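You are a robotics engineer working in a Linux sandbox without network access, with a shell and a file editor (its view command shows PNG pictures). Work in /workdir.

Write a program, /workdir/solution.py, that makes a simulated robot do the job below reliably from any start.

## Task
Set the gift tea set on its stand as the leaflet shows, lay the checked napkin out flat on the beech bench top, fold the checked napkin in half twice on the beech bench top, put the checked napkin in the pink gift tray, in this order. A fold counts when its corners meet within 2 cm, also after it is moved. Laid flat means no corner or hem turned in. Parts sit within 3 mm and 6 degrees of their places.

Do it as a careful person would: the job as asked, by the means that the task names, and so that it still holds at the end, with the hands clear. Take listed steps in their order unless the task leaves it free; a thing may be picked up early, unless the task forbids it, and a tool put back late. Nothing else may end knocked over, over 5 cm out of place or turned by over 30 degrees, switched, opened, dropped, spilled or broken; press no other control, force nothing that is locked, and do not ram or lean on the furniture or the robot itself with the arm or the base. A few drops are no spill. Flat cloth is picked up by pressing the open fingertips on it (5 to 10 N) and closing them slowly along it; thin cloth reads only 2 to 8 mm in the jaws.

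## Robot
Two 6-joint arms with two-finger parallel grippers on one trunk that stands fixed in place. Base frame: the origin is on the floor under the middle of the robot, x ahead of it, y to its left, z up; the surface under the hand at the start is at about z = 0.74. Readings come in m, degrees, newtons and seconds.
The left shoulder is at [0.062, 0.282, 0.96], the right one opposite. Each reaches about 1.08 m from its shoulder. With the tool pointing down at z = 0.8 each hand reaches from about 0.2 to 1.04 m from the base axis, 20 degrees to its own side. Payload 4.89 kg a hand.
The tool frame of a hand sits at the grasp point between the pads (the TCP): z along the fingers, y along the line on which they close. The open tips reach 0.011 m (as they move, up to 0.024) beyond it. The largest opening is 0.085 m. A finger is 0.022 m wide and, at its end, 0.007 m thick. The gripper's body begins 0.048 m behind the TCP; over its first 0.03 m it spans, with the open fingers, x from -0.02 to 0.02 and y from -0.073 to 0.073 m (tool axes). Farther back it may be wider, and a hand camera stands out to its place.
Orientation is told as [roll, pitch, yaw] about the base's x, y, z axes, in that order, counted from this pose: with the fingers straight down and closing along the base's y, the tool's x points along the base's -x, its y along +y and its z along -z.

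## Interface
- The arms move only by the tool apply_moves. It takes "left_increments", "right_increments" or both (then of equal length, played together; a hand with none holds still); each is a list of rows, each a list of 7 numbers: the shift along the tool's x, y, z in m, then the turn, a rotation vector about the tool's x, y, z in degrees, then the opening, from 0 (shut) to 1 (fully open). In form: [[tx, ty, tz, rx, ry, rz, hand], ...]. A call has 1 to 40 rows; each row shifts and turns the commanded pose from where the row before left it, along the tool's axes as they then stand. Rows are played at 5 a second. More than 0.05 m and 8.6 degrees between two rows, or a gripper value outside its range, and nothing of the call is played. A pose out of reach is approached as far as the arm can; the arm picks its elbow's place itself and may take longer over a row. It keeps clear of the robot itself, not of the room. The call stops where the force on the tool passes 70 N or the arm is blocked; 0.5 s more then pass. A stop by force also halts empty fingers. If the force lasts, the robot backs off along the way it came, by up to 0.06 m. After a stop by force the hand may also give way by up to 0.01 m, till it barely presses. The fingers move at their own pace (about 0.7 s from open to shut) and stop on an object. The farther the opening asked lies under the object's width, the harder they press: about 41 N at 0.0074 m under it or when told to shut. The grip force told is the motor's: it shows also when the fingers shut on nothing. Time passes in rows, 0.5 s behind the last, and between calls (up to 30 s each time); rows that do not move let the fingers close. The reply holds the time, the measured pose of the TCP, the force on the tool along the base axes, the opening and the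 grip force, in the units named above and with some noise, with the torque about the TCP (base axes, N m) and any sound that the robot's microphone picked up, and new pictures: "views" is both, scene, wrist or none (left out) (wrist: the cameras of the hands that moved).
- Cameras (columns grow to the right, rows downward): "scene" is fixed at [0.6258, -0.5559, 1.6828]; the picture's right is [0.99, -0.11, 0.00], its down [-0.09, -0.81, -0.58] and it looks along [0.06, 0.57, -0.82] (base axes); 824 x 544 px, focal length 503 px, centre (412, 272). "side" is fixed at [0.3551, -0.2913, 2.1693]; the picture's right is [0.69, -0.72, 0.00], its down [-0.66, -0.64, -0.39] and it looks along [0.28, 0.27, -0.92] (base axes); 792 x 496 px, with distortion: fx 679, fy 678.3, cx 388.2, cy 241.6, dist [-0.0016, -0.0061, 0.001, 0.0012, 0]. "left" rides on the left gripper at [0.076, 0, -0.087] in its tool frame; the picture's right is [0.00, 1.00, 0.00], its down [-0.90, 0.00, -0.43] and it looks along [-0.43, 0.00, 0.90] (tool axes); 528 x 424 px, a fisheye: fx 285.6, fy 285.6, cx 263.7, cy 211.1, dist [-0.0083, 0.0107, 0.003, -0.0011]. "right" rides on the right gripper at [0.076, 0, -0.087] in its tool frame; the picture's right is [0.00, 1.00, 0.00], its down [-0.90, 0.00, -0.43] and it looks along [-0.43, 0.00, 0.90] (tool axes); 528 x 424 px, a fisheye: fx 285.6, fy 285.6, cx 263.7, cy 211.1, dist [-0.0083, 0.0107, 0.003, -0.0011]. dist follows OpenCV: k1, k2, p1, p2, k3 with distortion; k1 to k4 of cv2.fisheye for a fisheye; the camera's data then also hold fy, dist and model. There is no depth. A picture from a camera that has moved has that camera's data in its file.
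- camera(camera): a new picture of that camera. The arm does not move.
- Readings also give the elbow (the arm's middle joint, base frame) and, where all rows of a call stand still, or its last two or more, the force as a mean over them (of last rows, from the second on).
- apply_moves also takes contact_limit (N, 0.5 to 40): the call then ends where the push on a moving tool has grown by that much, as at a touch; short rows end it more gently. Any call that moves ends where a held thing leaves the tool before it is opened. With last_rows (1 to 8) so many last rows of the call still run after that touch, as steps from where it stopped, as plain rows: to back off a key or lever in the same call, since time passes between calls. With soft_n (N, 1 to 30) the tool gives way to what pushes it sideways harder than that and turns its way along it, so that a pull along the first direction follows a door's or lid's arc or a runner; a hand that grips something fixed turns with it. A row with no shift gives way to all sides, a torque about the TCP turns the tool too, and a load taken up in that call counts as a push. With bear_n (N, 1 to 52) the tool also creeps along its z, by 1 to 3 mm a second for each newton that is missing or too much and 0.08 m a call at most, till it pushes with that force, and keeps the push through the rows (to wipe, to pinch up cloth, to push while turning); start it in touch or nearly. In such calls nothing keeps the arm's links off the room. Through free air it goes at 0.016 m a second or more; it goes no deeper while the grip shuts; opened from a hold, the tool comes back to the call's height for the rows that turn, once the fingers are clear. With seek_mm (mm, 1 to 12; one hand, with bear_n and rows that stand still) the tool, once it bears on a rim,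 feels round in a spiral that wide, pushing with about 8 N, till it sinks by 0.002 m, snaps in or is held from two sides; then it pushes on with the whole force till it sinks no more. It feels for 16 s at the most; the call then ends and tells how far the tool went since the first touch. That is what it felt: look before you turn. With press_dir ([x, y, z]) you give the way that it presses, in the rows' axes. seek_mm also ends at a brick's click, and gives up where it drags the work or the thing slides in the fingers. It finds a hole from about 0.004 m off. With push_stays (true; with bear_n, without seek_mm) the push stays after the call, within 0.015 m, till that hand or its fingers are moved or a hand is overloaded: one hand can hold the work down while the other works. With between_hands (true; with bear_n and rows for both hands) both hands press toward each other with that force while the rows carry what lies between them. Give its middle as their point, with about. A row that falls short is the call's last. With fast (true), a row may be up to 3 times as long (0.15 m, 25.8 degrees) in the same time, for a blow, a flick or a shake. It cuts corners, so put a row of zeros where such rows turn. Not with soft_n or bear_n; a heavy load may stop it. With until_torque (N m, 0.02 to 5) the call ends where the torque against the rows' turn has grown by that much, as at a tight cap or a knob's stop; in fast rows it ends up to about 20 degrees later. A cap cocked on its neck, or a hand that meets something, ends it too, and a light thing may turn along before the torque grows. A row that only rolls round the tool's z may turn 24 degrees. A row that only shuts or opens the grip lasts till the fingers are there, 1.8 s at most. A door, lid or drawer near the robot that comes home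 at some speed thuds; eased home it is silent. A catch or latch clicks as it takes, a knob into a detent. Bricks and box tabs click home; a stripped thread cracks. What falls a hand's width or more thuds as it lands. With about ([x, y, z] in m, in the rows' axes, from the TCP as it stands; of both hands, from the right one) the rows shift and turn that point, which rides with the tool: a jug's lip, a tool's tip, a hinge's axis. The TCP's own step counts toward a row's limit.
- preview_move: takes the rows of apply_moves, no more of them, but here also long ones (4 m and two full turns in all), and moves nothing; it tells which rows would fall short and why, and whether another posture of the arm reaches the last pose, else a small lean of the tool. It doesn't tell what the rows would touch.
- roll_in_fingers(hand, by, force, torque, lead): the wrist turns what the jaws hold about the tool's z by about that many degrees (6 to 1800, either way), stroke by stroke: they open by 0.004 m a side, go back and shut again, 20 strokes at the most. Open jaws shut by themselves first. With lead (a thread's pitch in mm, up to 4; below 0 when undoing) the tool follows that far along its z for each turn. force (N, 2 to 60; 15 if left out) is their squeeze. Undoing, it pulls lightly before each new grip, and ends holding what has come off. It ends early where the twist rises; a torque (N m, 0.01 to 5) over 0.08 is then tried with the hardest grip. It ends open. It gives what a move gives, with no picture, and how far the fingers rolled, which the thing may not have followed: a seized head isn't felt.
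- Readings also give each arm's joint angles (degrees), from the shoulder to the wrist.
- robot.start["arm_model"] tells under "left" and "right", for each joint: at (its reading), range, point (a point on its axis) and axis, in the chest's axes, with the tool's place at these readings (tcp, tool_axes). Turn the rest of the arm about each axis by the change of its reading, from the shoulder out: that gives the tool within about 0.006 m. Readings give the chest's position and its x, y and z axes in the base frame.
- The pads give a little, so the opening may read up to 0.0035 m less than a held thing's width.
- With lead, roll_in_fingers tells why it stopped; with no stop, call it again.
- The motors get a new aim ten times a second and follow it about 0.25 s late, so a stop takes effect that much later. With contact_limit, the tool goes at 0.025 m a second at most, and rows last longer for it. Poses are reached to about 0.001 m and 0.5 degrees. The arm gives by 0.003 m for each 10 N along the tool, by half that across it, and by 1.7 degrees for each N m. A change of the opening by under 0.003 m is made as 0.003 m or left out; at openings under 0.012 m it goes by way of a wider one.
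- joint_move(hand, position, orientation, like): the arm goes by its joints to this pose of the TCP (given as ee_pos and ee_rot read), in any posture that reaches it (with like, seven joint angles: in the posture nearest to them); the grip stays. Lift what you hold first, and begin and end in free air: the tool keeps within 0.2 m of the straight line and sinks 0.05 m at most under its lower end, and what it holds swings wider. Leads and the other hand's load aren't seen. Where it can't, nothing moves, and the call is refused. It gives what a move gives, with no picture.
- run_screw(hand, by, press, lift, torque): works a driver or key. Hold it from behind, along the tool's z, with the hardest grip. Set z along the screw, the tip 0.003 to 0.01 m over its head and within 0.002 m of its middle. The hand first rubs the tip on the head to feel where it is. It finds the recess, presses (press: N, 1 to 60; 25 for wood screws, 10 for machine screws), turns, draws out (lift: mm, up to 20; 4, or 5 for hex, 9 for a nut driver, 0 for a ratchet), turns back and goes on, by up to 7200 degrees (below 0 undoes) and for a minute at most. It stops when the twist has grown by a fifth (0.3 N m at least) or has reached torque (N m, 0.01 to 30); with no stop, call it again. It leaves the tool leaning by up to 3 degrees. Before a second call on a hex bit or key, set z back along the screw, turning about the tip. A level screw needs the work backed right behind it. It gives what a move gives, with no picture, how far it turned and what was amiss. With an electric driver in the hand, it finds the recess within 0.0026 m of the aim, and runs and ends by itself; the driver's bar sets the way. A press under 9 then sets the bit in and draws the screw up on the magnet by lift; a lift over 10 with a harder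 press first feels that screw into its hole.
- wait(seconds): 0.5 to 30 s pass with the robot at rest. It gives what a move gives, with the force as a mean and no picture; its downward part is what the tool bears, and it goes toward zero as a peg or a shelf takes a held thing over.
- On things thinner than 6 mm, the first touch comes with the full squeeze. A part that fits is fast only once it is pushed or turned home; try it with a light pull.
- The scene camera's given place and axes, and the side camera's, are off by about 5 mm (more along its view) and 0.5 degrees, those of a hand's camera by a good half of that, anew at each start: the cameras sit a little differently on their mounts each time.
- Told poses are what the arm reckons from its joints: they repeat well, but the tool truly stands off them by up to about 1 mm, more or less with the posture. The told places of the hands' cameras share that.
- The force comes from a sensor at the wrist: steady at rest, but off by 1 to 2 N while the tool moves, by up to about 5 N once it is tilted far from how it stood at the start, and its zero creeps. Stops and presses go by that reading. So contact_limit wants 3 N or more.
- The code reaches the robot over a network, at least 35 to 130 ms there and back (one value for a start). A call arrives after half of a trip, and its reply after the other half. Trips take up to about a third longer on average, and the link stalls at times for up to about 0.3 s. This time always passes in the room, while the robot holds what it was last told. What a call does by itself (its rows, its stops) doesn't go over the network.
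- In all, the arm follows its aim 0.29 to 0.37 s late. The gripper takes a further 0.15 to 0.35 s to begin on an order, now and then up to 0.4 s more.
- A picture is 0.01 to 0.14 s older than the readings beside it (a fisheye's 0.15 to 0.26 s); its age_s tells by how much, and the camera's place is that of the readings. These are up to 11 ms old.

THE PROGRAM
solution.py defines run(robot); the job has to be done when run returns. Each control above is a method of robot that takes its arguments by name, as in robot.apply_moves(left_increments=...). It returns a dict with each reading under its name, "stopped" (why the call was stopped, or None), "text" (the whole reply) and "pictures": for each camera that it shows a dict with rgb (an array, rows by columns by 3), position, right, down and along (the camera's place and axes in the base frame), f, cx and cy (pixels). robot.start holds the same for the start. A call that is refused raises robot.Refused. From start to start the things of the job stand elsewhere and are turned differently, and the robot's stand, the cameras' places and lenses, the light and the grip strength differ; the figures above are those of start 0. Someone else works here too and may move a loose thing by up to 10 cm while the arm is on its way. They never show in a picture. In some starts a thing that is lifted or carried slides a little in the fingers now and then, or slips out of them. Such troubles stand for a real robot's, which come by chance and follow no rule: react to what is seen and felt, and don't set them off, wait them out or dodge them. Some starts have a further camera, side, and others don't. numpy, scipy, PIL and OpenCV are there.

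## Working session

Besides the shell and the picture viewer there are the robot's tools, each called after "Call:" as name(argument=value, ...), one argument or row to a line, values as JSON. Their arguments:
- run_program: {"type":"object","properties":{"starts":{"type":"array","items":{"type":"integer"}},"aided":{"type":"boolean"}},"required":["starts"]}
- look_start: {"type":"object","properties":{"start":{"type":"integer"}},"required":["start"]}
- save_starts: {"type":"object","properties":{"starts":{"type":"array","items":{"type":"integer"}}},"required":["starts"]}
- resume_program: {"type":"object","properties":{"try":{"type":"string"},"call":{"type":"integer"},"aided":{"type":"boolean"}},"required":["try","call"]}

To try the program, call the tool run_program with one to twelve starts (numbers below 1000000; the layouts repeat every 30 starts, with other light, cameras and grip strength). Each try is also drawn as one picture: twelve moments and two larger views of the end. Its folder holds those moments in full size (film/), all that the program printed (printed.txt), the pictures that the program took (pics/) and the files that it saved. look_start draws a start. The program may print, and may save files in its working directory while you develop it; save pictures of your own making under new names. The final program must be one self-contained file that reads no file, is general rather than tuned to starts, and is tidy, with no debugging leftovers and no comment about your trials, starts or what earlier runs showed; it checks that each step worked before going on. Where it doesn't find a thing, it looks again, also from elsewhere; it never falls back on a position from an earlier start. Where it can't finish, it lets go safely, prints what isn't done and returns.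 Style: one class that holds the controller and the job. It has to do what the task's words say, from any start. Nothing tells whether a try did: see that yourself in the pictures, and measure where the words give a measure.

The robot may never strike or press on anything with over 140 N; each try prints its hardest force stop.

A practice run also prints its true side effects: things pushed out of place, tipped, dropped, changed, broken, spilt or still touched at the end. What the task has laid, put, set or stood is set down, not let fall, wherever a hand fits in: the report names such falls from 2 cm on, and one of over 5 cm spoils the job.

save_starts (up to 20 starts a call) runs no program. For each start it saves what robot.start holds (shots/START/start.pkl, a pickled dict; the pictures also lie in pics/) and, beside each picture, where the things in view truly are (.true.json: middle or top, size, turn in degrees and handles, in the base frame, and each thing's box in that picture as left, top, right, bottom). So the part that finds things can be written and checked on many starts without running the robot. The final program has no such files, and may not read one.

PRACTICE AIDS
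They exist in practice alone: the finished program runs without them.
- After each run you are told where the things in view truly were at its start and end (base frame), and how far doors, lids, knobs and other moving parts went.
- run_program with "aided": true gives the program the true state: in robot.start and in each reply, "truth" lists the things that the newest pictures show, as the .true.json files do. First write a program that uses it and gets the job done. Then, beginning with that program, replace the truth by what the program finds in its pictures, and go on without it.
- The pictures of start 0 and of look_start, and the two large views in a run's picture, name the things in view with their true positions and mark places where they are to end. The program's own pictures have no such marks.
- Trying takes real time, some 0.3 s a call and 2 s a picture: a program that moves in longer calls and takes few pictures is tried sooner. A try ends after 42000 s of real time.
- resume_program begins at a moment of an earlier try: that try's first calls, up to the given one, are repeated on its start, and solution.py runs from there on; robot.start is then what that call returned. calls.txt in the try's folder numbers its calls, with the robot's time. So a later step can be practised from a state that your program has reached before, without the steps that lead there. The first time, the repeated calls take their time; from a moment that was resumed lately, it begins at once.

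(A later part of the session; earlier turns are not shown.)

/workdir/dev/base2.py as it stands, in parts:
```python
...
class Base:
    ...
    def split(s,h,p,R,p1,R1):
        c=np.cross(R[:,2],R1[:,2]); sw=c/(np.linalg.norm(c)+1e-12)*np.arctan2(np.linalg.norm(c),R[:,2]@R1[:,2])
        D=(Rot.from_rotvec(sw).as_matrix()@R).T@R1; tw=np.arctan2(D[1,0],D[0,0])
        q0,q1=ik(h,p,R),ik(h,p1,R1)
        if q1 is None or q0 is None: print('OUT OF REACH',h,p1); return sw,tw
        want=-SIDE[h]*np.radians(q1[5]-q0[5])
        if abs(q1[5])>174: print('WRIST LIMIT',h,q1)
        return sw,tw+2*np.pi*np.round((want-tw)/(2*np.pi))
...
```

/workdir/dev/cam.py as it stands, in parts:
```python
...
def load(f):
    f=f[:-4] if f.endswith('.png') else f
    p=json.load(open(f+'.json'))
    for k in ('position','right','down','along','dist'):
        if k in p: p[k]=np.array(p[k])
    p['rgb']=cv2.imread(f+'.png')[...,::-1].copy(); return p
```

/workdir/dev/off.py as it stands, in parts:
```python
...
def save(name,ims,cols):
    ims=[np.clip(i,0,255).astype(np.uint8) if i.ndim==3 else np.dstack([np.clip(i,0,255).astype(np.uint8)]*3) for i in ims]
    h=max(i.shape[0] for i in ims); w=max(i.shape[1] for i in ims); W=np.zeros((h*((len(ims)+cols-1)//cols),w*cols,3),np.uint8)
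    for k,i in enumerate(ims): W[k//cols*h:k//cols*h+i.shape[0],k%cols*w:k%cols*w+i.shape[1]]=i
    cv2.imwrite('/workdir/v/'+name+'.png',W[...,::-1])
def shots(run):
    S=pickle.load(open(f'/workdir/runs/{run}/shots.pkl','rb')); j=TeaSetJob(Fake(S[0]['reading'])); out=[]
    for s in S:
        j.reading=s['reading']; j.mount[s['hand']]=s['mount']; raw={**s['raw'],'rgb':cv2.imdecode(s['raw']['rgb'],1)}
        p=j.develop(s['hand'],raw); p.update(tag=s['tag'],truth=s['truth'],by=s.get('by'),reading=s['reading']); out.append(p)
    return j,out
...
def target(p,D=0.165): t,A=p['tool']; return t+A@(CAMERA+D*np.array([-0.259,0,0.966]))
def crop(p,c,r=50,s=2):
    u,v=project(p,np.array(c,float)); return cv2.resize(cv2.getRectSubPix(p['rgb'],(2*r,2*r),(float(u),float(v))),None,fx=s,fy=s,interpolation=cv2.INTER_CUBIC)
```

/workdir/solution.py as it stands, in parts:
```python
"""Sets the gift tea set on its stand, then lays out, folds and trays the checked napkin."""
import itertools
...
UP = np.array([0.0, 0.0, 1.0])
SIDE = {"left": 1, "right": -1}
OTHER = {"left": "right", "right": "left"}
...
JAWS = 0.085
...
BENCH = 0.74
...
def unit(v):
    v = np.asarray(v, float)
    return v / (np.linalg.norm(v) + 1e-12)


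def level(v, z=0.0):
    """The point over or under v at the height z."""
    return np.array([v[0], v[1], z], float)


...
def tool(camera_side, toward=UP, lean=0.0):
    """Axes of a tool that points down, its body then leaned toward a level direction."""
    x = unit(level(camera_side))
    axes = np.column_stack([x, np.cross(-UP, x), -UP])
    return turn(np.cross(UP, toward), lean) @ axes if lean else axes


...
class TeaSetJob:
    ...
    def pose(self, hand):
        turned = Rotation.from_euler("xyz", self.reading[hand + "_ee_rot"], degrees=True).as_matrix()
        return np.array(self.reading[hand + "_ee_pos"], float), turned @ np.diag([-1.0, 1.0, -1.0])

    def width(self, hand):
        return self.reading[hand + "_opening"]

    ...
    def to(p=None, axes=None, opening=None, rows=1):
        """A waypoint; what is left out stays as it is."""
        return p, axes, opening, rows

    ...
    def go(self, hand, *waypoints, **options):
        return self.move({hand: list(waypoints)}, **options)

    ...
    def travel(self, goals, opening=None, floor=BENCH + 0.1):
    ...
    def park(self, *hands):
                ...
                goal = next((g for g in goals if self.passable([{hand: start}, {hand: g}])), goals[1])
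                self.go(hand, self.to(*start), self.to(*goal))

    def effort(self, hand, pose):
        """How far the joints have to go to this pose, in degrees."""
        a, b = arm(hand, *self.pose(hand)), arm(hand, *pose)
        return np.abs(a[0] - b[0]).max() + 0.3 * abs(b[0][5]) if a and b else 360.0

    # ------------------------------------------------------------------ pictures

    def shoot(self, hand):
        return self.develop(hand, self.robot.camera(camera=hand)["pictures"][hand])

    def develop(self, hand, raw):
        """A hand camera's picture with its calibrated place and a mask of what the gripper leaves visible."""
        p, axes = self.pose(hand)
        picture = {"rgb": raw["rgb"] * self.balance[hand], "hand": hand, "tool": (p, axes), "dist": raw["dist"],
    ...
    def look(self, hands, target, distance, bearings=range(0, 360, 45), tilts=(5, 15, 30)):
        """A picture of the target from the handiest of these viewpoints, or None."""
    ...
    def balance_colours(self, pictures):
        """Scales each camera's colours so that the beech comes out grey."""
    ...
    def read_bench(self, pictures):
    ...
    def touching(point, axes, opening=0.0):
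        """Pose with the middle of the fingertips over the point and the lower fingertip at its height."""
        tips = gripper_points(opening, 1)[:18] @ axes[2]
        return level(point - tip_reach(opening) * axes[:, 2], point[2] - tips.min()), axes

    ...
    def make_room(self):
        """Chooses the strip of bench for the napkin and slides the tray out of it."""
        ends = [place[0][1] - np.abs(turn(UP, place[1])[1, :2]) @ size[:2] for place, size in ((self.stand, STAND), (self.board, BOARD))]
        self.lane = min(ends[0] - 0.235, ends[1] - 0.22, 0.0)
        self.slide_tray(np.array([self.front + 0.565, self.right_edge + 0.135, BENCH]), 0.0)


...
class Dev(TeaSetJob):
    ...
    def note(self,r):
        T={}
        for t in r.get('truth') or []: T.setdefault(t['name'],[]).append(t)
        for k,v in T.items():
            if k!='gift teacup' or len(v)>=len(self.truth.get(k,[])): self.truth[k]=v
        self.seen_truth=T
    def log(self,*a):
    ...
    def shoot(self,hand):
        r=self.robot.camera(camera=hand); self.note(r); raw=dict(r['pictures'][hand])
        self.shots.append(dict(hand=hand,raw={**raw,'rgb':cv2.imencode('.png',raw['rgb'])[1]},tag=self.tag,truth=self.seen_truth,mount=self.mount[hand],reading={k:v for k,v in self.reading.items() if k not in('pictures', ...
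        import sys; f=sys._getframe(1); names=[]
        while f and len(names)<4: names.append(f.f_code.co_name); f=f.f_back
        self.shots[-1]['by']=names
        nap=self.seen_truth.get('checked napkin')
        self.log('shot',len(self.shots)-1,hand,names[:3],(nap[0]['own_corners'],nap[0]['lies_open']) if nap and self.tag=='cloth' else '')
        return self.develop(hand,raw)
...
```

View /workdir/v/seq.png

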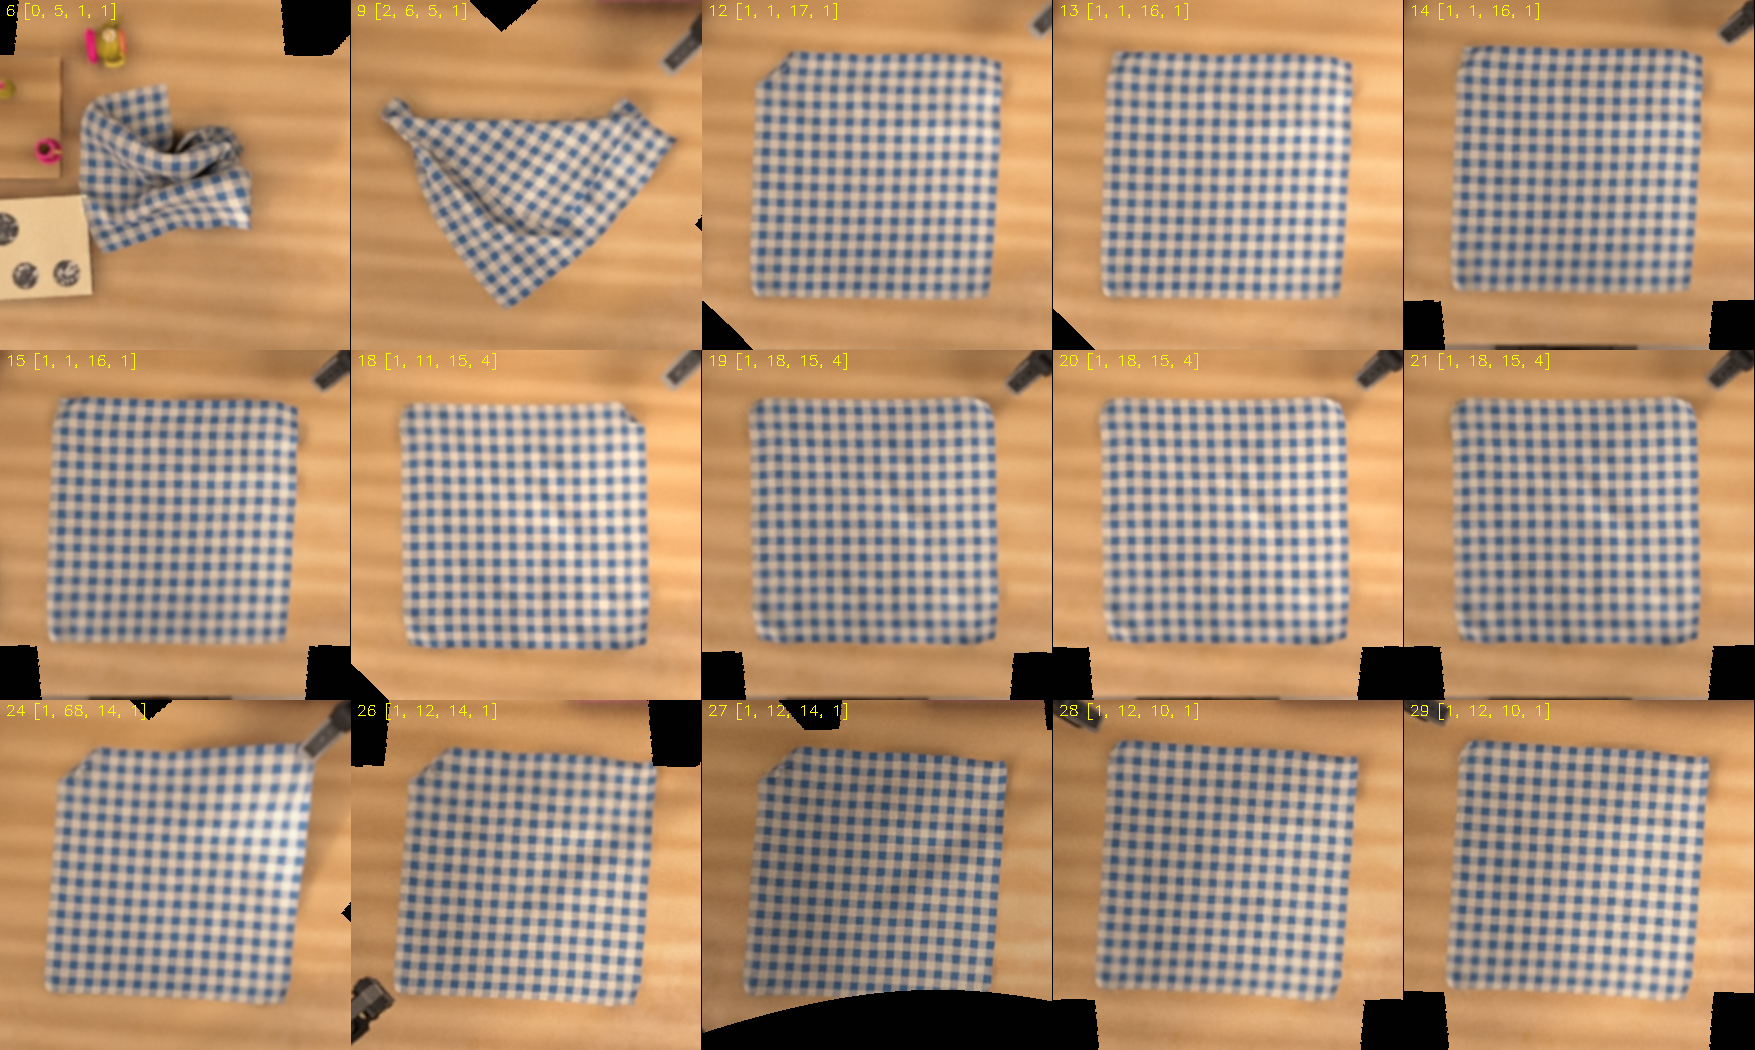

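```bash
cd /workdir && sed -n 1,4p runs/022_start0/calls.txt | cut -c1-200; grep -n "camera" runs/022_start0/calls.txt | cut -c1-80 | sed -n 10,24p; for s in 7 11 25 24; do echo == $s; grep -E "see_napkin|pair|first|second|TROUBLE|gap" runs/022_start$s/log.txt | sed -e "s/\['look', 'see_napkin', //" -e 's/np.float64//g' -e 's/array//g' | cut -c1-150 | head -22; done
```

```text
1 2.2 s apply_moves
2 2.2 s camera
3 2.3 s camera
4 5.1 s apply_moves
51:51 93.5 s camera
53:53 97.0 s camera
54:54 97.1 s camera
73:73 135.1 s camera
83:83 172.2 s camera
90:90 192.8 s camera
97:97 211.4 s camera
99:99 216.0 s camera
100:100 216.1 s camera
117:117 251.2 s camera
124:124 272.5 s camera
131:131 291.6 s camera
138:138 310.7 s camera
140:140 315.3 s camera
141:141 315.4 s camera
== 7
38.8 shot 6 left 'lay_out'] ([[0.612, 0.091, 0.743], [0.716, 0.054, 0.741], [0.759, 0.141, 0.741], [0.572, 0.182, 0.741]], 0.27)
42.4 first 0 2 [0.5731 0.1745 0.742 ] 0.23670875570848154
69.9 shot 8 left 'open_out'] ([[0.574, -0.047, 0.744], [0.654, 0.013, 0.741], [0.684, -0.141, 0.741], [0.644, -0.268, 0.758]], 0.51)
86.6 shot 9 left 'open_out'] ([[0.584, -0.086, 0.741], [0.582, 0.057, 0.745], [0.674, -0.051, 0.766], [0.639, -0.264, 0.763]], 0.39)
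104.5 shot 10 left 'open_out'] ([[0.575, -0.051, 0.741], [0.655, -0.01, 0.743], [0.691, -0.107, 0.752], [0.64, -0.273, 0.759]], 0.37)
104.5 second [0.6612 0.0232 0.742 ] [-0.3593 -0.9332 -0.    ] 0.19005374432344138
107.2 shot 11 left ['pinch', 'take_second', 'open_out'] ([[0.575, -0.051, 0.741], [0.655, -0.01, 0.743], [0.691, -0.107, 0.752], [0.64, -0.273, 0.759]
130.2 gap 0.24000000000000002 [0.05 0.75 1.15] (90, 30, 45, 45) {'left': (1.0), 'right': (1.0)}
143.2 shot 12 right 'lay_out'] ([[0.572, 0.06, 0.741], [0.785, 0.122, 0.79], [0.629, 0.072, 0.742], [0.765, -0.116, 0.754]], 0.45)
143.2 pair [(([0.5719, 0.0589, 0.742 ]), ([ 0.989, -0.148, -0.   ])), (([ 0.7466, -0.1362,  0.742 ]), ([ 0.0095,  1.    , -0.    ]))]
147.1 shot 13 left ['pinch', 'spread_by_pair', 'lay_out'] ([[0.591, 0.088, 0.741], [0.796, 0.155, 0.743], [0.65, 0.093, 0.742], [0.764, -0.103, 0.752]
147.1 TROUBLE the napkin is not where it was seen
150.3 shot 14 right 'lay_out'] ([[0.591, 0.088, 0.741], [0.796, 0.155, 0.743], [0.65, 0.093, 0.742], [0.764, -0.103, 0.752]], 0.48)
150.3 pair [(([0.594 , 0.0935, 0.742 ]), ([ 0.9715, -0.2371, -0.    ])), (([ 0.75  , -0.1172,  0.742 ]), ([0.0984, 0.9951, 0.    ]))]
157.2 shot 15 left ['pinch', 'spread_by_pair', 'lay_out'] ([[0.591, 0.088, 0.741], [0.796, 0.155, 0.743], [0.65, 0.093, 0.742], [0.764, -0.103, 0.752]
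157.2 shot 16 right ['pinch', 'spread_by_pair', 'lay_out'] ([[0.591, 0.088, 0.741], [0.796, 0.155, 0.743], [0.65, 0.093, 0.742], [0.764, -0.103, 0.752
178.3 gap 0.23967258706072359 [0.7  1.2  1.75] (90, 30, 45, 45) {'left': (1.0), 'right': (-1.0)}
191.2 shot 17 left 'lay_out'] ([[0.775, 0.123, 0.75], [0.488, 0.106, 0.745], [0.509, -0.186, 0.744], [0.796, -0.161, 0.741]], 0.99)
212.4 shot 18 left 'lay_out'] ([[0.775, 0.123, 0.75], [0.488, 0.105, 0.745], [0.509, -0.186, 0.744], [0.797, -0.162, 0.741]], 0.99)
== 11
40.3 shot 6 left 'lay_out'] ([[0.648, 0.063, 0.742], [0.753, 0.003, 0.742], [0.857, 0.048, 0.741], [0.661, 0.177, 0.741]], 0.31)
40.3 pair [(([0.6584, 0.1753, 0.742 ]), ([ 0.7036, -0.7106, -0.    ])), (([ 0.64  , -0.0075,  0.742 ]), ([ 0.6932,  0.7207, -0.    ]))]
46.4 shot 7 left ['pinch', 'spread_by_pair', 'lay_out'] ([[0.648, 0.063, 0.742], [0.753, 0.003, 0.742], [0.857, 0.048, 0.741], [0.661, 0.177, 0.741]],
46.4 shot 8 right ['pinch', 'spread_by_pair', 'lay_out'] ([[0.648, 0.063, 0.742], [0.753, 0.003, 0.742], [0.857, 0.048, 0.741], [0.661, 0.177, 0.741]]
52.8 TROUBLE no way to spread the napkin
64.4 shot 9 left 'lay_out'] ([[0.643, 0.061, 0.741], [0.762, 0.0, 0.741], [0.86, 0.047, 0.741], [0.656, 0.175, 0.741]], 0.35)
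68.2 first 0 2 [0.7642 0.0008 0.742 ] 0.09038990180737305
82.1 TROUBLE a pinch came up empty
87.1 shot 11 right 'lay_out'] ([[0.647, 0.052, 0.741], [0.768, -0.006, 0.741], [0.861, 0.047, 0.741], [0.652, 0.173, 0.742]], 0.36)
87.1 pair [(([0.6503, 0.1695, 0.742 ]), ([ 0.749 , -0.6625,  0.    ])), (([ 0.6535, -0.0194,  0.742 ]), ([0.6014, 0.7989, 0.    ]))]
96.0 shot 12 left ['pinch', 'spread_by_pair', 'lay_out'] ([[0.647, 0.052, 0.741], [0.768, -0.006, 0.741], [0.861, 0.047, 0.741], [0.652, 0.173, 0.742]
96.0 shot 13 right ['pinch', 'spread_by_pair', 'lay_out'] ([[0.647, 0.052, 0.741], [0.768, -0.006, 0.741], [0.861, 0.047, 0.741], [0.652, 0.173, 0.742
110.1 TROUBLE a move was stopped: stopped in row 14 (right hand): the held thing left the tool; the commanded pose is now the measured one
123.6 shot 14 left 'lay_out'] ([[0.629, -0.04, 0.741], [0.6, 0.115, 0.741], [0.673, 0.125, 0.743], [0.742, -0.006, 0.765]], 0.32)
127.7 first 0 2 [0.5993 0.116  0.742 ] 0.17132618462709762
154.8 shot 16 left 'open_out'] ([[0.704, -0.063, 0.748], [0.643, -0.286, 0.757], [0.619, -0.147, 0.741], [0.684, 0.001, 0.745]], 0.46)
172.0 shot 17 left 'open_out'] ([[0.728, -0.054, 0.741], [0.64, -0.291, 0.761], [0.635, -0.092, 0.741], [0.641, 0.02, 0.749]], 0.46)
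172.0 second [ 0.7275 -0.0529  0.742 ] [-0.7543 -0.6565  0.    ] 0.32530138070665343
179.4 shot 18 left ['pinch', 'take_second', 'open_out'] ([[0.728, -0.054, 0.741], [0.64, -0.291, 0.761], [0.635, -0.092, 0.741], [0.641, 0.02, 0.749]]
198.3 gap 0.232 [-0.55  0.45] (90, 30, 45, 45) {'left': (-1.0), 'right': (1.0)}
211.2 shot 19 right 'lay_out'] ([[0.812, 0.154, 0.741], [0.8, -0.116, 0.757], [0.522, -0.139, 0.741], [0.536, 0.147, 0.742]], 0.97)
238.3 shot 20 left 'lay_out'] ([[0.812, 0.154, 0.741], [0.811, -0.128, 0.751], [0.522, -0.139, 0.741], [0.535, 0.147, 0.742]], 0.97)
== 25
40.2 shot 6 left 'lay_out'] ([[0.586, 0.147, 0.741], [0.7, 0.094, 0.744], [0.76, 0.119, 0.741], [0.587, 0.24, 0.741]], 0.29)
40.2 pair [(([0.7566, 0.1186, 0.742 ]), ([-0.6663,  0.7457,  0.    ])), (([0.5749, 0.0736, 0.742 ]), ([ 0.7966,  0.6046, -0.    ]))]
46.6 shot 7 left ['pinch', 'spread_by_pair', 'lay_out'] ([[0.586, 0.147, 0.741], [0.7, 0.094, 0.744], [0.76, 0.119, 0.741], [0.587, 0.24, 0.741]], 0.2
46.6 shot 8 right ['pinch', 'spread_by_pair', 'lay_out'] ([[0.586, 0.147, 0.741], [0.7, 0.094, 0.744], [0.76, 0.119, 0.741], [0.587, 0.24, 0.741]], 0.
59.7 TROUBLE a move was stopped: stopped in row 9 (left hand): the held thing left the tool; the commanded pose is now the measured one
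76.1 shot 9 right 'lay_out'] ([[0.65, -0.042, 0.746], [0.686, -0.068, 0.741], [0.702, 0.147, 0.741], [0.66, -0.048, 0.743]], 0.31)
76.1 first 0 1 [ 0.726 -0.11   0.742] -0.04825158638823676
109.4 shot 11 left 'open_out'] ([[0.653, -0.312, 0.744], [0.598, -0.111, 0.767], [0.504, 0.028, 0.741], [0.644, -0.118, 0.741]], 0.38)
126.1 shot 12 left 'open_out'] ([[0.658, -0.266, 0.762], [0.571, -0.121, 0.748], [0.542, 0.013, 0.741], [0.642, -0.049, 0.764]], 0.29)
144.0 shot 13 left 'open_out'] ([[0.562, -0.321, 0.741], [0.626, -0.126, 0.743], [0.589, -0.045, 0.745], [0.537, -0.12, 0.741]], 0.35)
144.0 second [ 0.5013 -0.0854  0.742 ] [ 0.9355 -0.3534  0.    ] -0.019990266074885576
148.7 shot 14 left ['pinch', 'take_second', 'open_out'] ([[0.562, -0.321, 0.741], [0.626, -0.126, 0.743], [0.589, -0.045, 0.745], [0.537, -0.12, 0.741
169.3 gap 0.21000000000000002 [-0.1   0.25  1.85] (90, 30, 45, 45) {'left': (1.0), 'right': (-1.0)}
182.2 shot 15 left 'lay_out'] ([[0.647, -0.144, 0.742], [0.554, -0.14, 0.741], [0.534, 0.135, 0.741], [0.713, 0.094, 0.742]], 0.68)
182.2 pair [(([0.5321, 0.1318, 0.742 ]), ([ 0.758 , -0.6523, -0.    ])), (([ 0.5533, -0.1547,  0.742 ]), ([ 0.6705,  0.7419, -0.    ]))]
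186.9 shot 16 left ['pinch', 'spread_by_pair', 'lay_out'] ([[0.647, -0.144, 0.742], [0.554, -0.14, 0.741], [0.534, 0.135, 0.741], [0.713, 0.094, 0.742
186.9 shot 17 right ['pinch', 'spread_by_pair', 'lay_out'] ([[0.647, -0.144, 0.742], [0.554, -0.14, 0.741], [0.534, 0.135, 0.741], [0.713, 0.094, 0.74
208.9 gap 0.256 [-0.1   0.2   0.25  0.15  1.05] (90, 30, 45, 45) {'left': (1.0), 'right': (-1.0)}
221.8 shot 18 left 'lay_out'] ([[0.495, -0.121, 0.742], [0.763, -0.081, 0.748], [0.774, 0.18, 0.749], [0.517, 0.169, 0.741]], 0.9)
221.8 pair [(([0.5149, 0.1658, 0.742 ]), ([ 0.6159, -0.7878, -0.    ])), (([ 0.4937, -0.1212,  0.742 ]), ([ 0.7483,  0.6633, -0.    ]))]
226.5 shot 19 left ['pinch', 'spread_by_pair', 'lay_out'] ([[0.495, -0.121, 0.742], [0.763, -0.081, 0.748], [0.774, 0.18, 0.749], [0.517, 0.169, 0.741
226.5 shot 20 right ['pinch', 'spread_by_pair', 'lay_out'] ([[0.495, -0.121, 0.742], [0.763, -0.081, 0.748], [0.774, 0.18, 0.749], [0.517, 0.169, 0.74
== 24
41.5 shot 6 left 'lay_out'] ([[0.598, 0.101, 0.741], [0.677, 0.03, 0.743], [0.755, 0.092, 0.741], [0.591, 0.214, 0.741]], 0.29)
44.9 first 0 1 [0.7466 0.0892 0.742 ] 0.11039714621662813
70.3 shot 8 left 'open_out'] ([[0.623, 0.014, 0.741], [0.686, -0.125, 0.741], [0.632, -0.312, 0.757], [0.592, -0.097, 0.744]], 0.33)
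87.6 shot 9 left 'open_out'] ([[0.618, 0.015, 0.749], [0.708, -0.103, 0.741], [0.632, -0.319, 0.76], [0.596, -0.137, 0.741]], 0.39)
87.6 second [ 0.7053 -0.1044  0.742 ] [-0.7744 -0.6327  0.    ] -0.04402291116283174
93.5 shot 10 left ['pinch', 'take_second', 'open_out'] ([[0.618, 0.015, 0.749], [0.708, -0.103, 0.741], [0.632, -0.319, 0.76], [0.596, -0.137, 0.741]]
99.6 TROUBLE a pinch came up empty
111.7 shot 11 right 'lay_out'] ([[0.615, 0.018, 0.749], [0.726, -0.101, 0.741], [0.61, -0.325, 0.756], [0.602, -0.136, 0.741]], 0.39)
111.7 first 0 2 [ 0.726  -0.1006  0.742 ] 0.13695047152857753
138.8 shot 13 left 'open_out'] ([[0.61, -0.077, 0.751], [0.637, -0.295, 0.746], [0.641, -0.084, 0.766], [0.629, -0.018, 0.742]], 0.44)
156.3 shot 14 left 'open_out'] ([[0.554, -0.135, 0.743], [0.626, -0.299, 0.752], [0.564, -0.127, 0.752], [0.738, -0.013, 0.742]], 0.4)
156.3 second [ 0.5485 -0.1457  0.742 ] [ 0.9573 -0.2891 -0.    ] -0.08611169300616497
162.8 shot 15 left ['pinch', 'take_second', 'open_out'] ([[0.554, -0.135, 0.743], [0.626, -0.299, 0.752], [0.564, -0.127, 0.752], [0.738, -0.013, 0.74
190.6 gap 0.22600000000000003 [0.6 0.9 0.8 1.3 2.2] (90, 30, 45, 45) {'left': (1.0), 'right': (-1.0)}
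203.5 shot 16 left 'lay_out'] ([[0.778, 0.081, 0.743], [0.755, -0.14, 0.741], [0.776, 0.104, 0.741], [0.5, 0.076, 0.763]], 0.44)
207.8 first 0 2 [ 0.7451 -0.1516  0.742 ] -0.17173649336254415
239.6 shot 18 left 'open_out'] ([[0.589, -0.082, 0.741], [0.618, -0.313, 0.759], [0.57, -0.085, 0.75], [0.654, -0.081, 0.741]], 0.27)
257.3 shot 19 left 'open_out'] ([[0.565, -0.125, 0.741], [0.623, -0.331, 0.752], [0.553, -0.116, 0.76], [0.695, -0.024, 0.741]], 0.38)
257.3 second [ 0.545  -0.1222  0.742 ] [ 0.9695 -0.2452 -0.    ] 0.16356384765127227
260.8 shot 20 left ['pinch', 'take_second', 'open_out'] ([[0.565, -0.125, 0.741], [0.623, -0.331, 0.752], [0.553, -0.116, 0.76], [0.695, -0.024, 0.741
288.6 gap 0.2299249502272557 [0.4  0.6  0.75 0.8  2.  ] (90, 30, 45, 45) {'left': (1.0), 'right': (-1.0)}
301.7 shot 21 left 'lay_out'] ([[0.588, -0.233, 0.741], [0.811, -0.163, 0.806], [0.816, 0.065, 0.741], [0.526, 0.047, 0.741]], 0.83)
```

```bash
cd /workdir && cat > dev/log.py <<'EOF'


import pickle, time, traceback, base64, sys
class Proxy:
    def __init__(s,robot,job): s.r=robot; s.j=job; s.n=0; s.start=robot.start; s.Refused=robot.Refused; s.states={}
    def __getattr__(s,name):
        f=getattr(s.r,name)
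        def call(**k):
            s.states[s.n]=pickle.dumps({a:v for a,v in s.j.__dict__.items() if a not in('robot','reading','shots','truth','seen_truth','lines')})
            r=f(**k); s.n+=1; return r
        return call
class Dev(TeaSetJob):
    def __init__(self, robot):
        super().__init__(Proxy(robot,self)); self.shots=[]; self.tag=''; self.truth={}; self.note(robot.start); self.lines=open('log.txt','w')
        if STATE:
            n,st=pickle.loads(base64.b64decode(STATE)); self.__dict__.update(st); self.robot.n=n
            if 'left_ee_pos' not in self.reading: self.reading=robot.wait(seconds=0.5); self.robot.n+=1
    def note(self,r):
        T={}
        for t in r.get('truth') or []: T.setdefault(t['name'],[]).append(t)
        for k,v in T.items():
            if k!='gift teacup' or len(v)>=len(self.truth.get(k,[])): self.truth[k]=v
        self.seen_truth=T
    def log(self,*a):
        with np.printoptions(precision=4,suppress=True,legacy='1.25'): print(self.reading['time_s'],'#%d'%self.robot.n,' '.join(str(x) for x in a).replace('array','').replace('\n',''),file=self.lines,flush=True)
    def shoot(self,hand):
        r=self.robot.camera(camera=hand); self.note(r); raw=dict(r['pictures'][hand])
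        self.shots.append(dict(hand=hand,raw={**raw,'rgb':cv2.imencode('.png',raw['rgb'])[1]},tag=self.tag,truth=self.seen_truth,mount=self.mount[hand],balance=self.balance[hand],call=self.robot.n,reading={k:v for k,v in self.reading.items() if k not in('pictures','truth','text','arm_model')}))
        f=sys._getframe(1); names=[]
        while f and len(names)<4: names.append(f.f_code.co_name); f=f.f_back
        self.shots[-1]['by']=names
        nap=self.seen_truth.get('checked napkin')
        self.log('shot',len(self.shots)-1,hand,'/'.join(names[:3]),([[round(1000*o[0]),round(1000*o[1]),round(1000*o[2]-740)] for o in nap[0]['own_corners']],nap[0]['lies_open']) if nap and self.tag=='cloth' else '')
        return self.develop(hand,raw)
    def finish(self):
        self.robot.states[self.robot.n]=pickle.dumps({a:v for a,v in self.__dict__.items() if a not in('robot','reading','shots','truth','seen_truth','lines')})
        pickle.dump(self.shots,open('shots.pkl','wb')); pickle.dump(self.robot.states,open('states.pkl','wb'))
def run(robot):
    j=Dev(robot)
    try: main(j)
    except Exception as e: print(repr(e)[:200]); j.log(traceback.format_exc())
    j.finish()
EOF
cat > mk.sh <<'EOF'
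cat src/[a-y]_*.py dev/log.py dev/$1.py > solution.py
python3 dev/state.py $2 $3 >> solution.py
python3 -m py_compile solution.py
EOF
cat > dev/state.py <<'EOF'
import sys,os,pickle,base64
if len(sys.argv)<3: print('STATE=None'); sys.exit()
run,n=sys.argv[1],int(sys.argv[2])
f=f'/workdir/runs/{run}/states.pkl'
if os.path.exists(f): st=pickle.loads(pickle.load(open(f,'rb'))[n])
else:
    exec(open('/workdir/dev/off.py').read())
    j,P=shots(run); j.balance_colours(P[:4]); j.read_bench(P[:4])
    j.slide_tray=lambda m,y: setattr(j,'tray',(m,y)); j.make_room(); j.tag='cloth'; j.napkin=np.array([j.front+0.2,j.lane,BENCH])
    st={a:v for a,v in j.__dict__.items() if a not in('robot','reading','slide_tray')}
print('STATE=%r'%base64.b64encode(pickle.dumps((n,st))).decode())
EOF
sed -i "s/j.reading=s\['reading'\]; j.mount\[s\['hand'\]\]=s\['mount'\];/j.reading=s['reading']; j.mount[s['hand']]=s['mount']; j.balance[s['hand']]=s.get('balance',np.ones(3,np.float32));/" dev/off.py
cat > dev/m3.py <<'EOF'
def main(j):
    def corners():
        return np.array(j.truth['checked napkin'][0]['own_corners'])
    def peek(c,inward,hand):
        b=np.degrees(np.arctan2(inward[1],inward[0]))
        j.look([hand],level(c,BENCH+0.005),0.17,(b+90,b-90),(50,40))
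    j.opening={h:j.width(h)/JAWS for h in SIDE}
    j.park('right'); j.look(['left'],j.napkin,0.4)
    C=corners(); m=C.mean(0)
    for hand,k in (('right',3),('left',2)):
        j.park(OTHER[hand])
        c=level(C[k],BENCH); inward=unit(level(m-c)); out=-inward
        c=level(m,BENCH)+0.208*out
        peek(c,inward,hand)
        axes=min((tool(s*np.cross(UP,out),out,35) for s in (1,-1)),key=lambda a:j.effort(hand,(c,a)))
        P=lambda d,z,o=0.0,a=axes: j.touching(level(c+d*inward,BENCH+z),a,o)
        if hand=='right':
            for name,dwell,force in (('press',0,5),('dwell',10,5),('hard',0,25)):
                j.travel({hand:P(0.04,0.03)},0.0)
                j.go(hand,j.to(*P(0.035,0.004),rows=3),j.to(*P(0.004,0.004),rows=4))
                j.go(hand,j.to(rows=6+5*dwell if dwell<6 else 40),bear_n=force)
                j.go(hand,j.to(*P(0.004,0.04),rows=4))
                j.log(name); peek(c,inward,hand)
        else:
            up=min((tool(s*np.cross(UP,out)) for s in (1,-1)),key=lambda a:j.effort(hand,(c,a)))
            for g in (0.004,0.008,0.012):
                o=0.034/JAWS
                j.travel({hand:P(0.045,0.03,o,up)},o)
                j.go(hand,j.to(*P(0.045,0.005,o,up),rows=3),j.to(*P(0.018,0.005,o,up),rows=4))
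                j.go(hand,j.to(rows=5),j.to(j.pose(hand)[0]+g/2*inward,opening=o-g/JAWS,rows=2),j.to(rows=3),bear_n=7)
                j.shoot(hand)
                j.go(hand,j.to(j.pose(hand)[0]+0.04*UP,rows=4))
                j.log('gather',g); peek(c,inward,hand)
EOF
sh mk.sh m3 022_start0 124
```

```text
(no output)
```

Call:
resume_program(
  try="runs/022_start0",
  call=124,
  aided=true,
)

```text
start 0: the program ran to its end; ended at 276 s after 2 calls; force stops 0; side effects: ts tray was pushed out of place; picture: runs/023_start0/film.png
truly, at the start (base frame, m): tea set stand middle [0.565, 0.295, 0.747], turned -86.0 degrees; gift teapot middle [0.808, 0.175, 0.757], turned 9.0 degrees; coiled teapot lid middle [0.752, 0.293, 0.759], turned -90.0 degrees; gift teacup middle [0.757, 0.474, 0.756], turned 49.0 degrees; gift teacup middle [0.673, 0.411, 0.764], turned -32.0 degrees; gift teacup middle [0.68, 0.241, 0.764], turned -102.0 degrees; gift teacup middle [0.789, 0.416, 0.764], turned 83.0 degrees; checked napkin middle [0.654, 0.094, 0.761], its own corners [[0.59, 0.073, 0.74], [0.684, 0.013, 0.745], [0.765, 0.105, 0.741], [0.559, 0.181, 0.741]], 34% lying open; beech bench top top [0.83, 0.245, 0.74], turned -90.0 degrees; tray top [0.625, -0.258, 0.744], turned -87.0 degrees; pink gift tray middle [0.625, -0.258, 0.751], turned -87.0 degrees; board of tea things middle [0.72, 0.345, 0.746], turned -90.0 degrees
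truly, at the end (base frame, m): tea set stand middle [0.565, 0.295, 0.747], turned -86.0 degrees; gift teapot middle [0.841, 0.2, 0.756], turned 18.0 degrees; coiled teapot lid middle [0.752, 0.293, 0.759], turned -90.0 degrees; gift teacup middle [0.757, 0.474, 0.756], turned 49.0 degrees; gift teacup middle [0.673, 0.411, 0.764], turned -32.0 degrees; gift teacup middle [0.68, 0.241, 0.764], turned -102.0 degrees; gift teacup middle [0.789, 0.416, 0.764], turned 83.0 degrees; checked napkin middle [0.643, -0.047, 0.741], its own corners [[0.502, -0.194, 0.741], [0.499, 0.09, 0.744], [0.782, 0.093, 0.755], [0.781, -0.177, 0.758]], 99% lying open; beech bench top top [0.83, 0.245, 0.74], turned -90.0 degrees; tray top [1.003, -0.246, 0.744], turned -90.0 degrees
Refused('1.0023529411764704 is not a number from 0 to 1')
```

```bash
cd /workdir && sed -i 's/j.opening={h:j.width(h)\/JAWS for h in SIDE}/j.opening={h:min(1,j.width(h)\/JAWS) for h in SIDE}/' dev/m3.py && sh mk.sh m3 022_start0 124
```

```text
(no output)
```

Call:
resume_program(
  try="runs/022_start0",
  call=124,
  aided=true,
)

```text
start 0: the program ran to its end; ended at 335 s after 23 calls; force stops 0; side effects: ts tray was pushed out of place; picture: runs/024_start0/film.png
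truly, at the start (base frame, m): tea set stand middle [0.565, 0.295, 0.747], turned -86.0 degrees; gift teapot middle [0.808, 0.175, 0.757], turned 9.0 degrees; coiled teapot lid middle [0.752, 0.293, 0.759], turned -90.0 degrees; gift teacup middle [0.757, 0.474, 0.756], turned 49.0 degrees; gift teacup middle [0.673, 0.411, 0.764], turned -32.0 degrees; gift teacup middle [0.68, 0.241, 0.764], turned -102.0 degrees; gift teacup middle [0.789, 0.416, 0.764], turned 83.0 degrees; checked napkin middle [0.654, 0.094, 0.761], its own corners [[0.59, 0.073, 0.74], [0.684, 0.013, 0.745], [0.765, 0.105, 0.741], [0.559, 0.181, 0.741]], 34% lying open; beech bench top top [0.83, 0.245, 0.74], turned -90.0 degrees; tray top [0.625, -0.258, 0.744], turned -87.0 degrees; pink gift tray middle [0.625, -0.258, 0.751], turned -87.0 degrees; board of tea things middle [0.72, 0.345, 0.746], turned -90.0 degrees
truly, at the end (base frame, m): tea set stand middle [0.565, 0.295, 0.747], turned -86.0 degrees; gift teapot middle [0.841, 0.2, 0.756], turned 18.0 degrees; coiled teapot lid middle [0.752, 0.293, 0.759], turned -90.0 degrees; gift teacup middle [0.757, 0.474, 0.756], turned 49.0 degrees; gift teacup middle [0.673, 0.411, 0.764], turned -32.0 degrees; gift teacup middle [0.68, 0.241, 0.764], turned -102.0 degrees; gift teacup middle [0.789, 0.416, 0.764], turned 83.0 degrees; checked napkin middle [0.643, -0.047, 0.741], its own corners [[0.502, -0.194, 0.741], [0.499, 0.09, 0.744], [0.782, 0.093, 0.755], [0.785, -0.181, 0.751]], 99% lying open; beech bench top top [0.83, 0.245, 0.74], turned -90.0 degrees; tray top [1.003, -0.246, 0.744], turned -90.0 degrees; pink gift tray middle [1.003, -0.246, 0.751], turned -90.0 degrees; log house lawn middle [0.79, -0.245, 0.449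], turned -90.0 degrees; board of tea things middle [0.72, 0.345, 0.746], turned -90.0 degrees
Trouble('the right hand fell short of its place')
```

```bash
cd /workdir && cat runs/024_start0/log.txt | cut -c1-200; cat > dev/t_peek.py <<'EOF'
exec(open('dev/off.py').read())
j,P=shots(sys.argv[1]); ims=[]
sel=sys.argv[2].split(',') if len(sys.argv)>2 else None
for k,p in enumerate(P):
    if sel and not any(s in p['by'] for s in sel): continue
    t,A=p['tool']; c=target(p,0.17) if 'look' in p['by'] else t+0.015*A[:,2]
    im=np.ascontiguousarray(np.clip(crop(p,c,80,2)/np.mean(p['rgb'])*130,0,255).astype(np.uint8)); cv2.putText(im,str(k),(5,15),0,0.5,(255,255,0)); ims.append(im)
save('peek',ims[:20],5)
EOF
python3 dev/t_peek.py 024_start0
```

```text
277.8 #127 shot 0 left look/main/run ([[502, -194, 1], [499, 90, 4], [782, 93, 15], [781, -177, 18]], 0.99)
295.0 #131 shot 1 right look/peek/main ([[502, -194, 1], [499, 90, 4], [782, 93, 15], [781, -177, 18]], 0.99)
304.0 #135 press
307.1 #137 shot 2 right look/peek/main ([[502, -194, 1], [499, 90, 4], [782, 93, 15], [787, -183, 13]], 0.99)
322.9 #141 dwell
326.0 #143 shot 3 right look/peek/main ([[502, -194, 1], [499, 90, 4], [782, 93, 15], [786, -182, 13]], 0.99)
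334.9 #147 Traceback (most recent call last):  File "solution.py", line 1013, in run    try: main(j)         ~~~~^^^  File "solution.py", line 1037, in main    j.go(hand,j.to(*P(0.004,0.04),rows=4))  
```

View /workdir/v/peek.png

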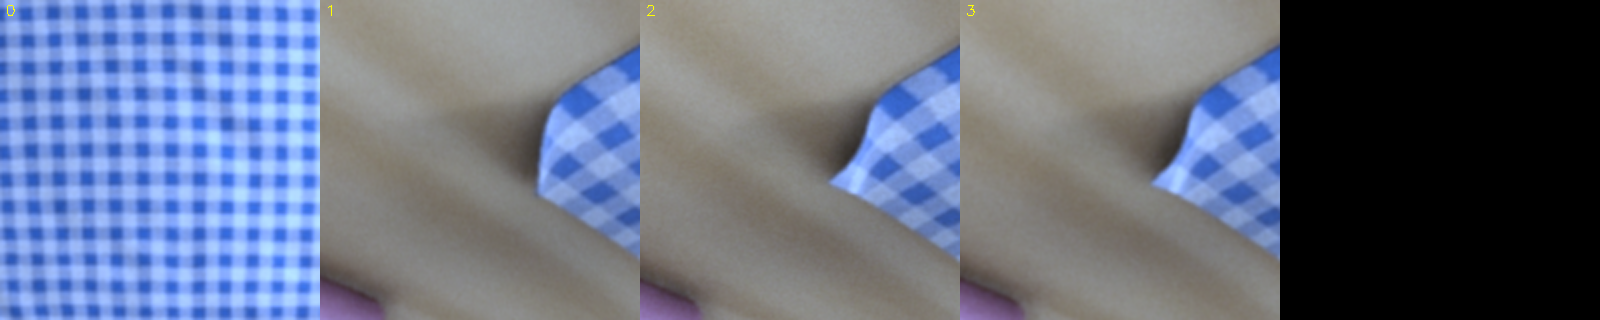

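```bash
cd /workdir && sed -i "s/for hand,k in (('right',3),('left',2)):/for hand,k in (('left',2),('right',3)):/; s/if hand=='right':/if 0:/; s/for g in (0.004,0.008,0.012):/for g in ((0.004,0.008,0.012) if hand=='left' else (0.008,0.008,0.016)):/" dev/m3.py && sh mk.sh m3 022_start0 124
```

```text
(no output)
```

Call:
resume_program(
  try="runs/022_start0",
  call=124,
  aided=true,
)

```text
start 0: the program ran to its end; ended at 366 s after 50 calls; force stops 0; side effects: ts tray was pushed out of place; picture: runs/025_start0/film.png
truly, at the start (base frame, m): tea set stand middle [0.565, 0.295, 0.747], turned -86.0 degrees; gift teapot middle [0.808, 0.175, 0.757], turned 9.0 degrees; coiled teapot lid middle [0.752, 0.293, 0.759], turned -90.0 degrees; gift teacup middle [0.757, 0.474, 0.756], turned 49.0 degrees; gift teacup middle [0.673, 0.411, 0.764], turned -32.0 degrees; gift teacup middle [0.68, 0.241, 0.764], turned -102.0 degrees; gift teacup middle [0.789, 0.416, 0.764], turned 83.0 degrees; checked napkin middle [0.654, 0.094, 0.761], its own corners [[0.59, 0.073, 0.74], [0.684, 0.013, 0.745], [0.765, 0.105, 0.741], [0.559, 0.181, 0.741]], 34% lying open; beech bench top top [0.83, 0.245, 0.74], turned -90.0 degrees; tray top [0.625, -0.258, 0.744], turned -87.0 degrees; pink gift tray middle [0.625, -0.258, 0.751], turned -87.0 degrees; board of tea things middle [0.72, 0.345, 0.746], turned -90.0 degrees
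truly, at the end (base frame, m): tea set stand middle [0.565, 0.295, 0.747], turned -86.0 degrees; gift teapot middle [0.841, 0.2, 0.756], turned 18.0 degrees; coiled teapot lid middle [0.752, 0.293, 0.759], turned -90.0 degrees; gift teacup middle [0.757, 0.474, 0.756], turned 49.0 degrees; gift teacup middle [0.673, 0.411, 0.764], turned -32.0 degrees; gift teacup middle [0.68, 0.241, 0.764], turned -102.0 degrees; gift teacup middle [0.789, 0.416, 0.764], turned 83.0 degrees; checked napkin middle [0.648, -0.046, 0.741], its own corners [[0.506, -0.192, 0.741], [0.504, 0.093, 0.745], [0.789, 0.1, 0.741], [0.788, -0.18, 0.751]], 100% lying open; beech bench top top [0.83, 0.245, 0.74], turned -90.0 degrees; tray top [1.003, -0.246, 0.744], turned -90.0 degrees; pink gift tray middle [1.003, -0.246, 0.751], turned -90.0 degrees; board of tea things middle [0.72, 0.345, 0.746], turned -90.0 degrees; log house lawn middle [0.79, -0.245, 0.449], turned -90.0 degrees
```

```bash
cd /workdir && cat runs/025_start0/log.txt | cut -c1-200; python3 dev/t_peek.py 025_start0
```

```text
277.8 #127 shot 0 left look/main/run ([[502, -194, 1], [499, 90, 4], [782, 93, 15], [781, -177, 18]], 0.99)
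283.0 #129 shot 1 left look/peek/main ([[502, -194, 1], [499, 90, 4], [782, 93, 15], [781, -177, 18]], 0.99)
290.6 #133 shot 2 left main/run/<module> ([[502, -193, 1], [499, 91, 4], [783, 100, 0], [781, -177, 18]], 0.99)
292.2 #134 gather 0.004
295.0 #136 shot 3 left look/peek/main ([[502, -193, 1], [499, 91, 4], [785, 98, 10], [781, -177, 18]], 0.99)
302.6 #140 shot 4 left main/run/<module> ([[504, -190, 1], [502, 93, 4], [780, 94, 0], [782, -177, 18]], 0.99)
304.9 #141 gather 0.008
307.6 #143 shot 5 left look/peek/main ([[504, -190, 1], [502, 93, 4], [787, 100, 3], [782, -177, 18]], 1.0)
315.2 #147 shot 6 left main/run/<module> ([[504, -190, 1], [503, 94, 4], [778, 91, 0], [782, -177, 18]], 0.99)
316.8 #148 gather 0.012
319.5 #150 shot 7 left look/peek/main ([[504, -190, 1], [503, 94, 4], [788, 100, 1], [782, -177, 18]], 1.0)
329.4 #153 shot 8 right look/peek/main ([[504, -190, 1], [503, 94, 4], [788, 100, 1], [782, -177, 18]], 1.0)
337.1 #157 shot 9 right main/run/<module> ([[505, -191, 1], [503, 94, 5], [788, 100, 1], [787, -180, 17]], 1.0)
338.7 #158 gather 0.008
341.4 #160 shot 10 right look/peek/main ([[505, -191, 1], [503, 94, 5], [788, 100, 1], [786, -180, 17]], 1.0)
349.0 #164 shot 11 right main/run/<module> ([[506, -192, 1], [504, 93, 5], [789, 100, 1], [787, -180, 17]], 1.0)
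350.6 #165 gather 0.008
353.3 #167 shot 12 right look/peek/main ([[506, -192, 1], [504, 93, 5], [789, 100, 1], [787, -180, 17]], 1.0)
361.0 #171 shot 13 right main/run/<module> ([[506, -192, 1], [504, 93, 5], [789, 100, 1], [783, -175, 0]], 0.99)
363.2 #172 gather 0.016
365.9 #174 shot 14 right look/peek/main ([[506, -192, 1], [504, 93, 5], [789, 100, 1], [788, -180, 11]], 1.0)
```

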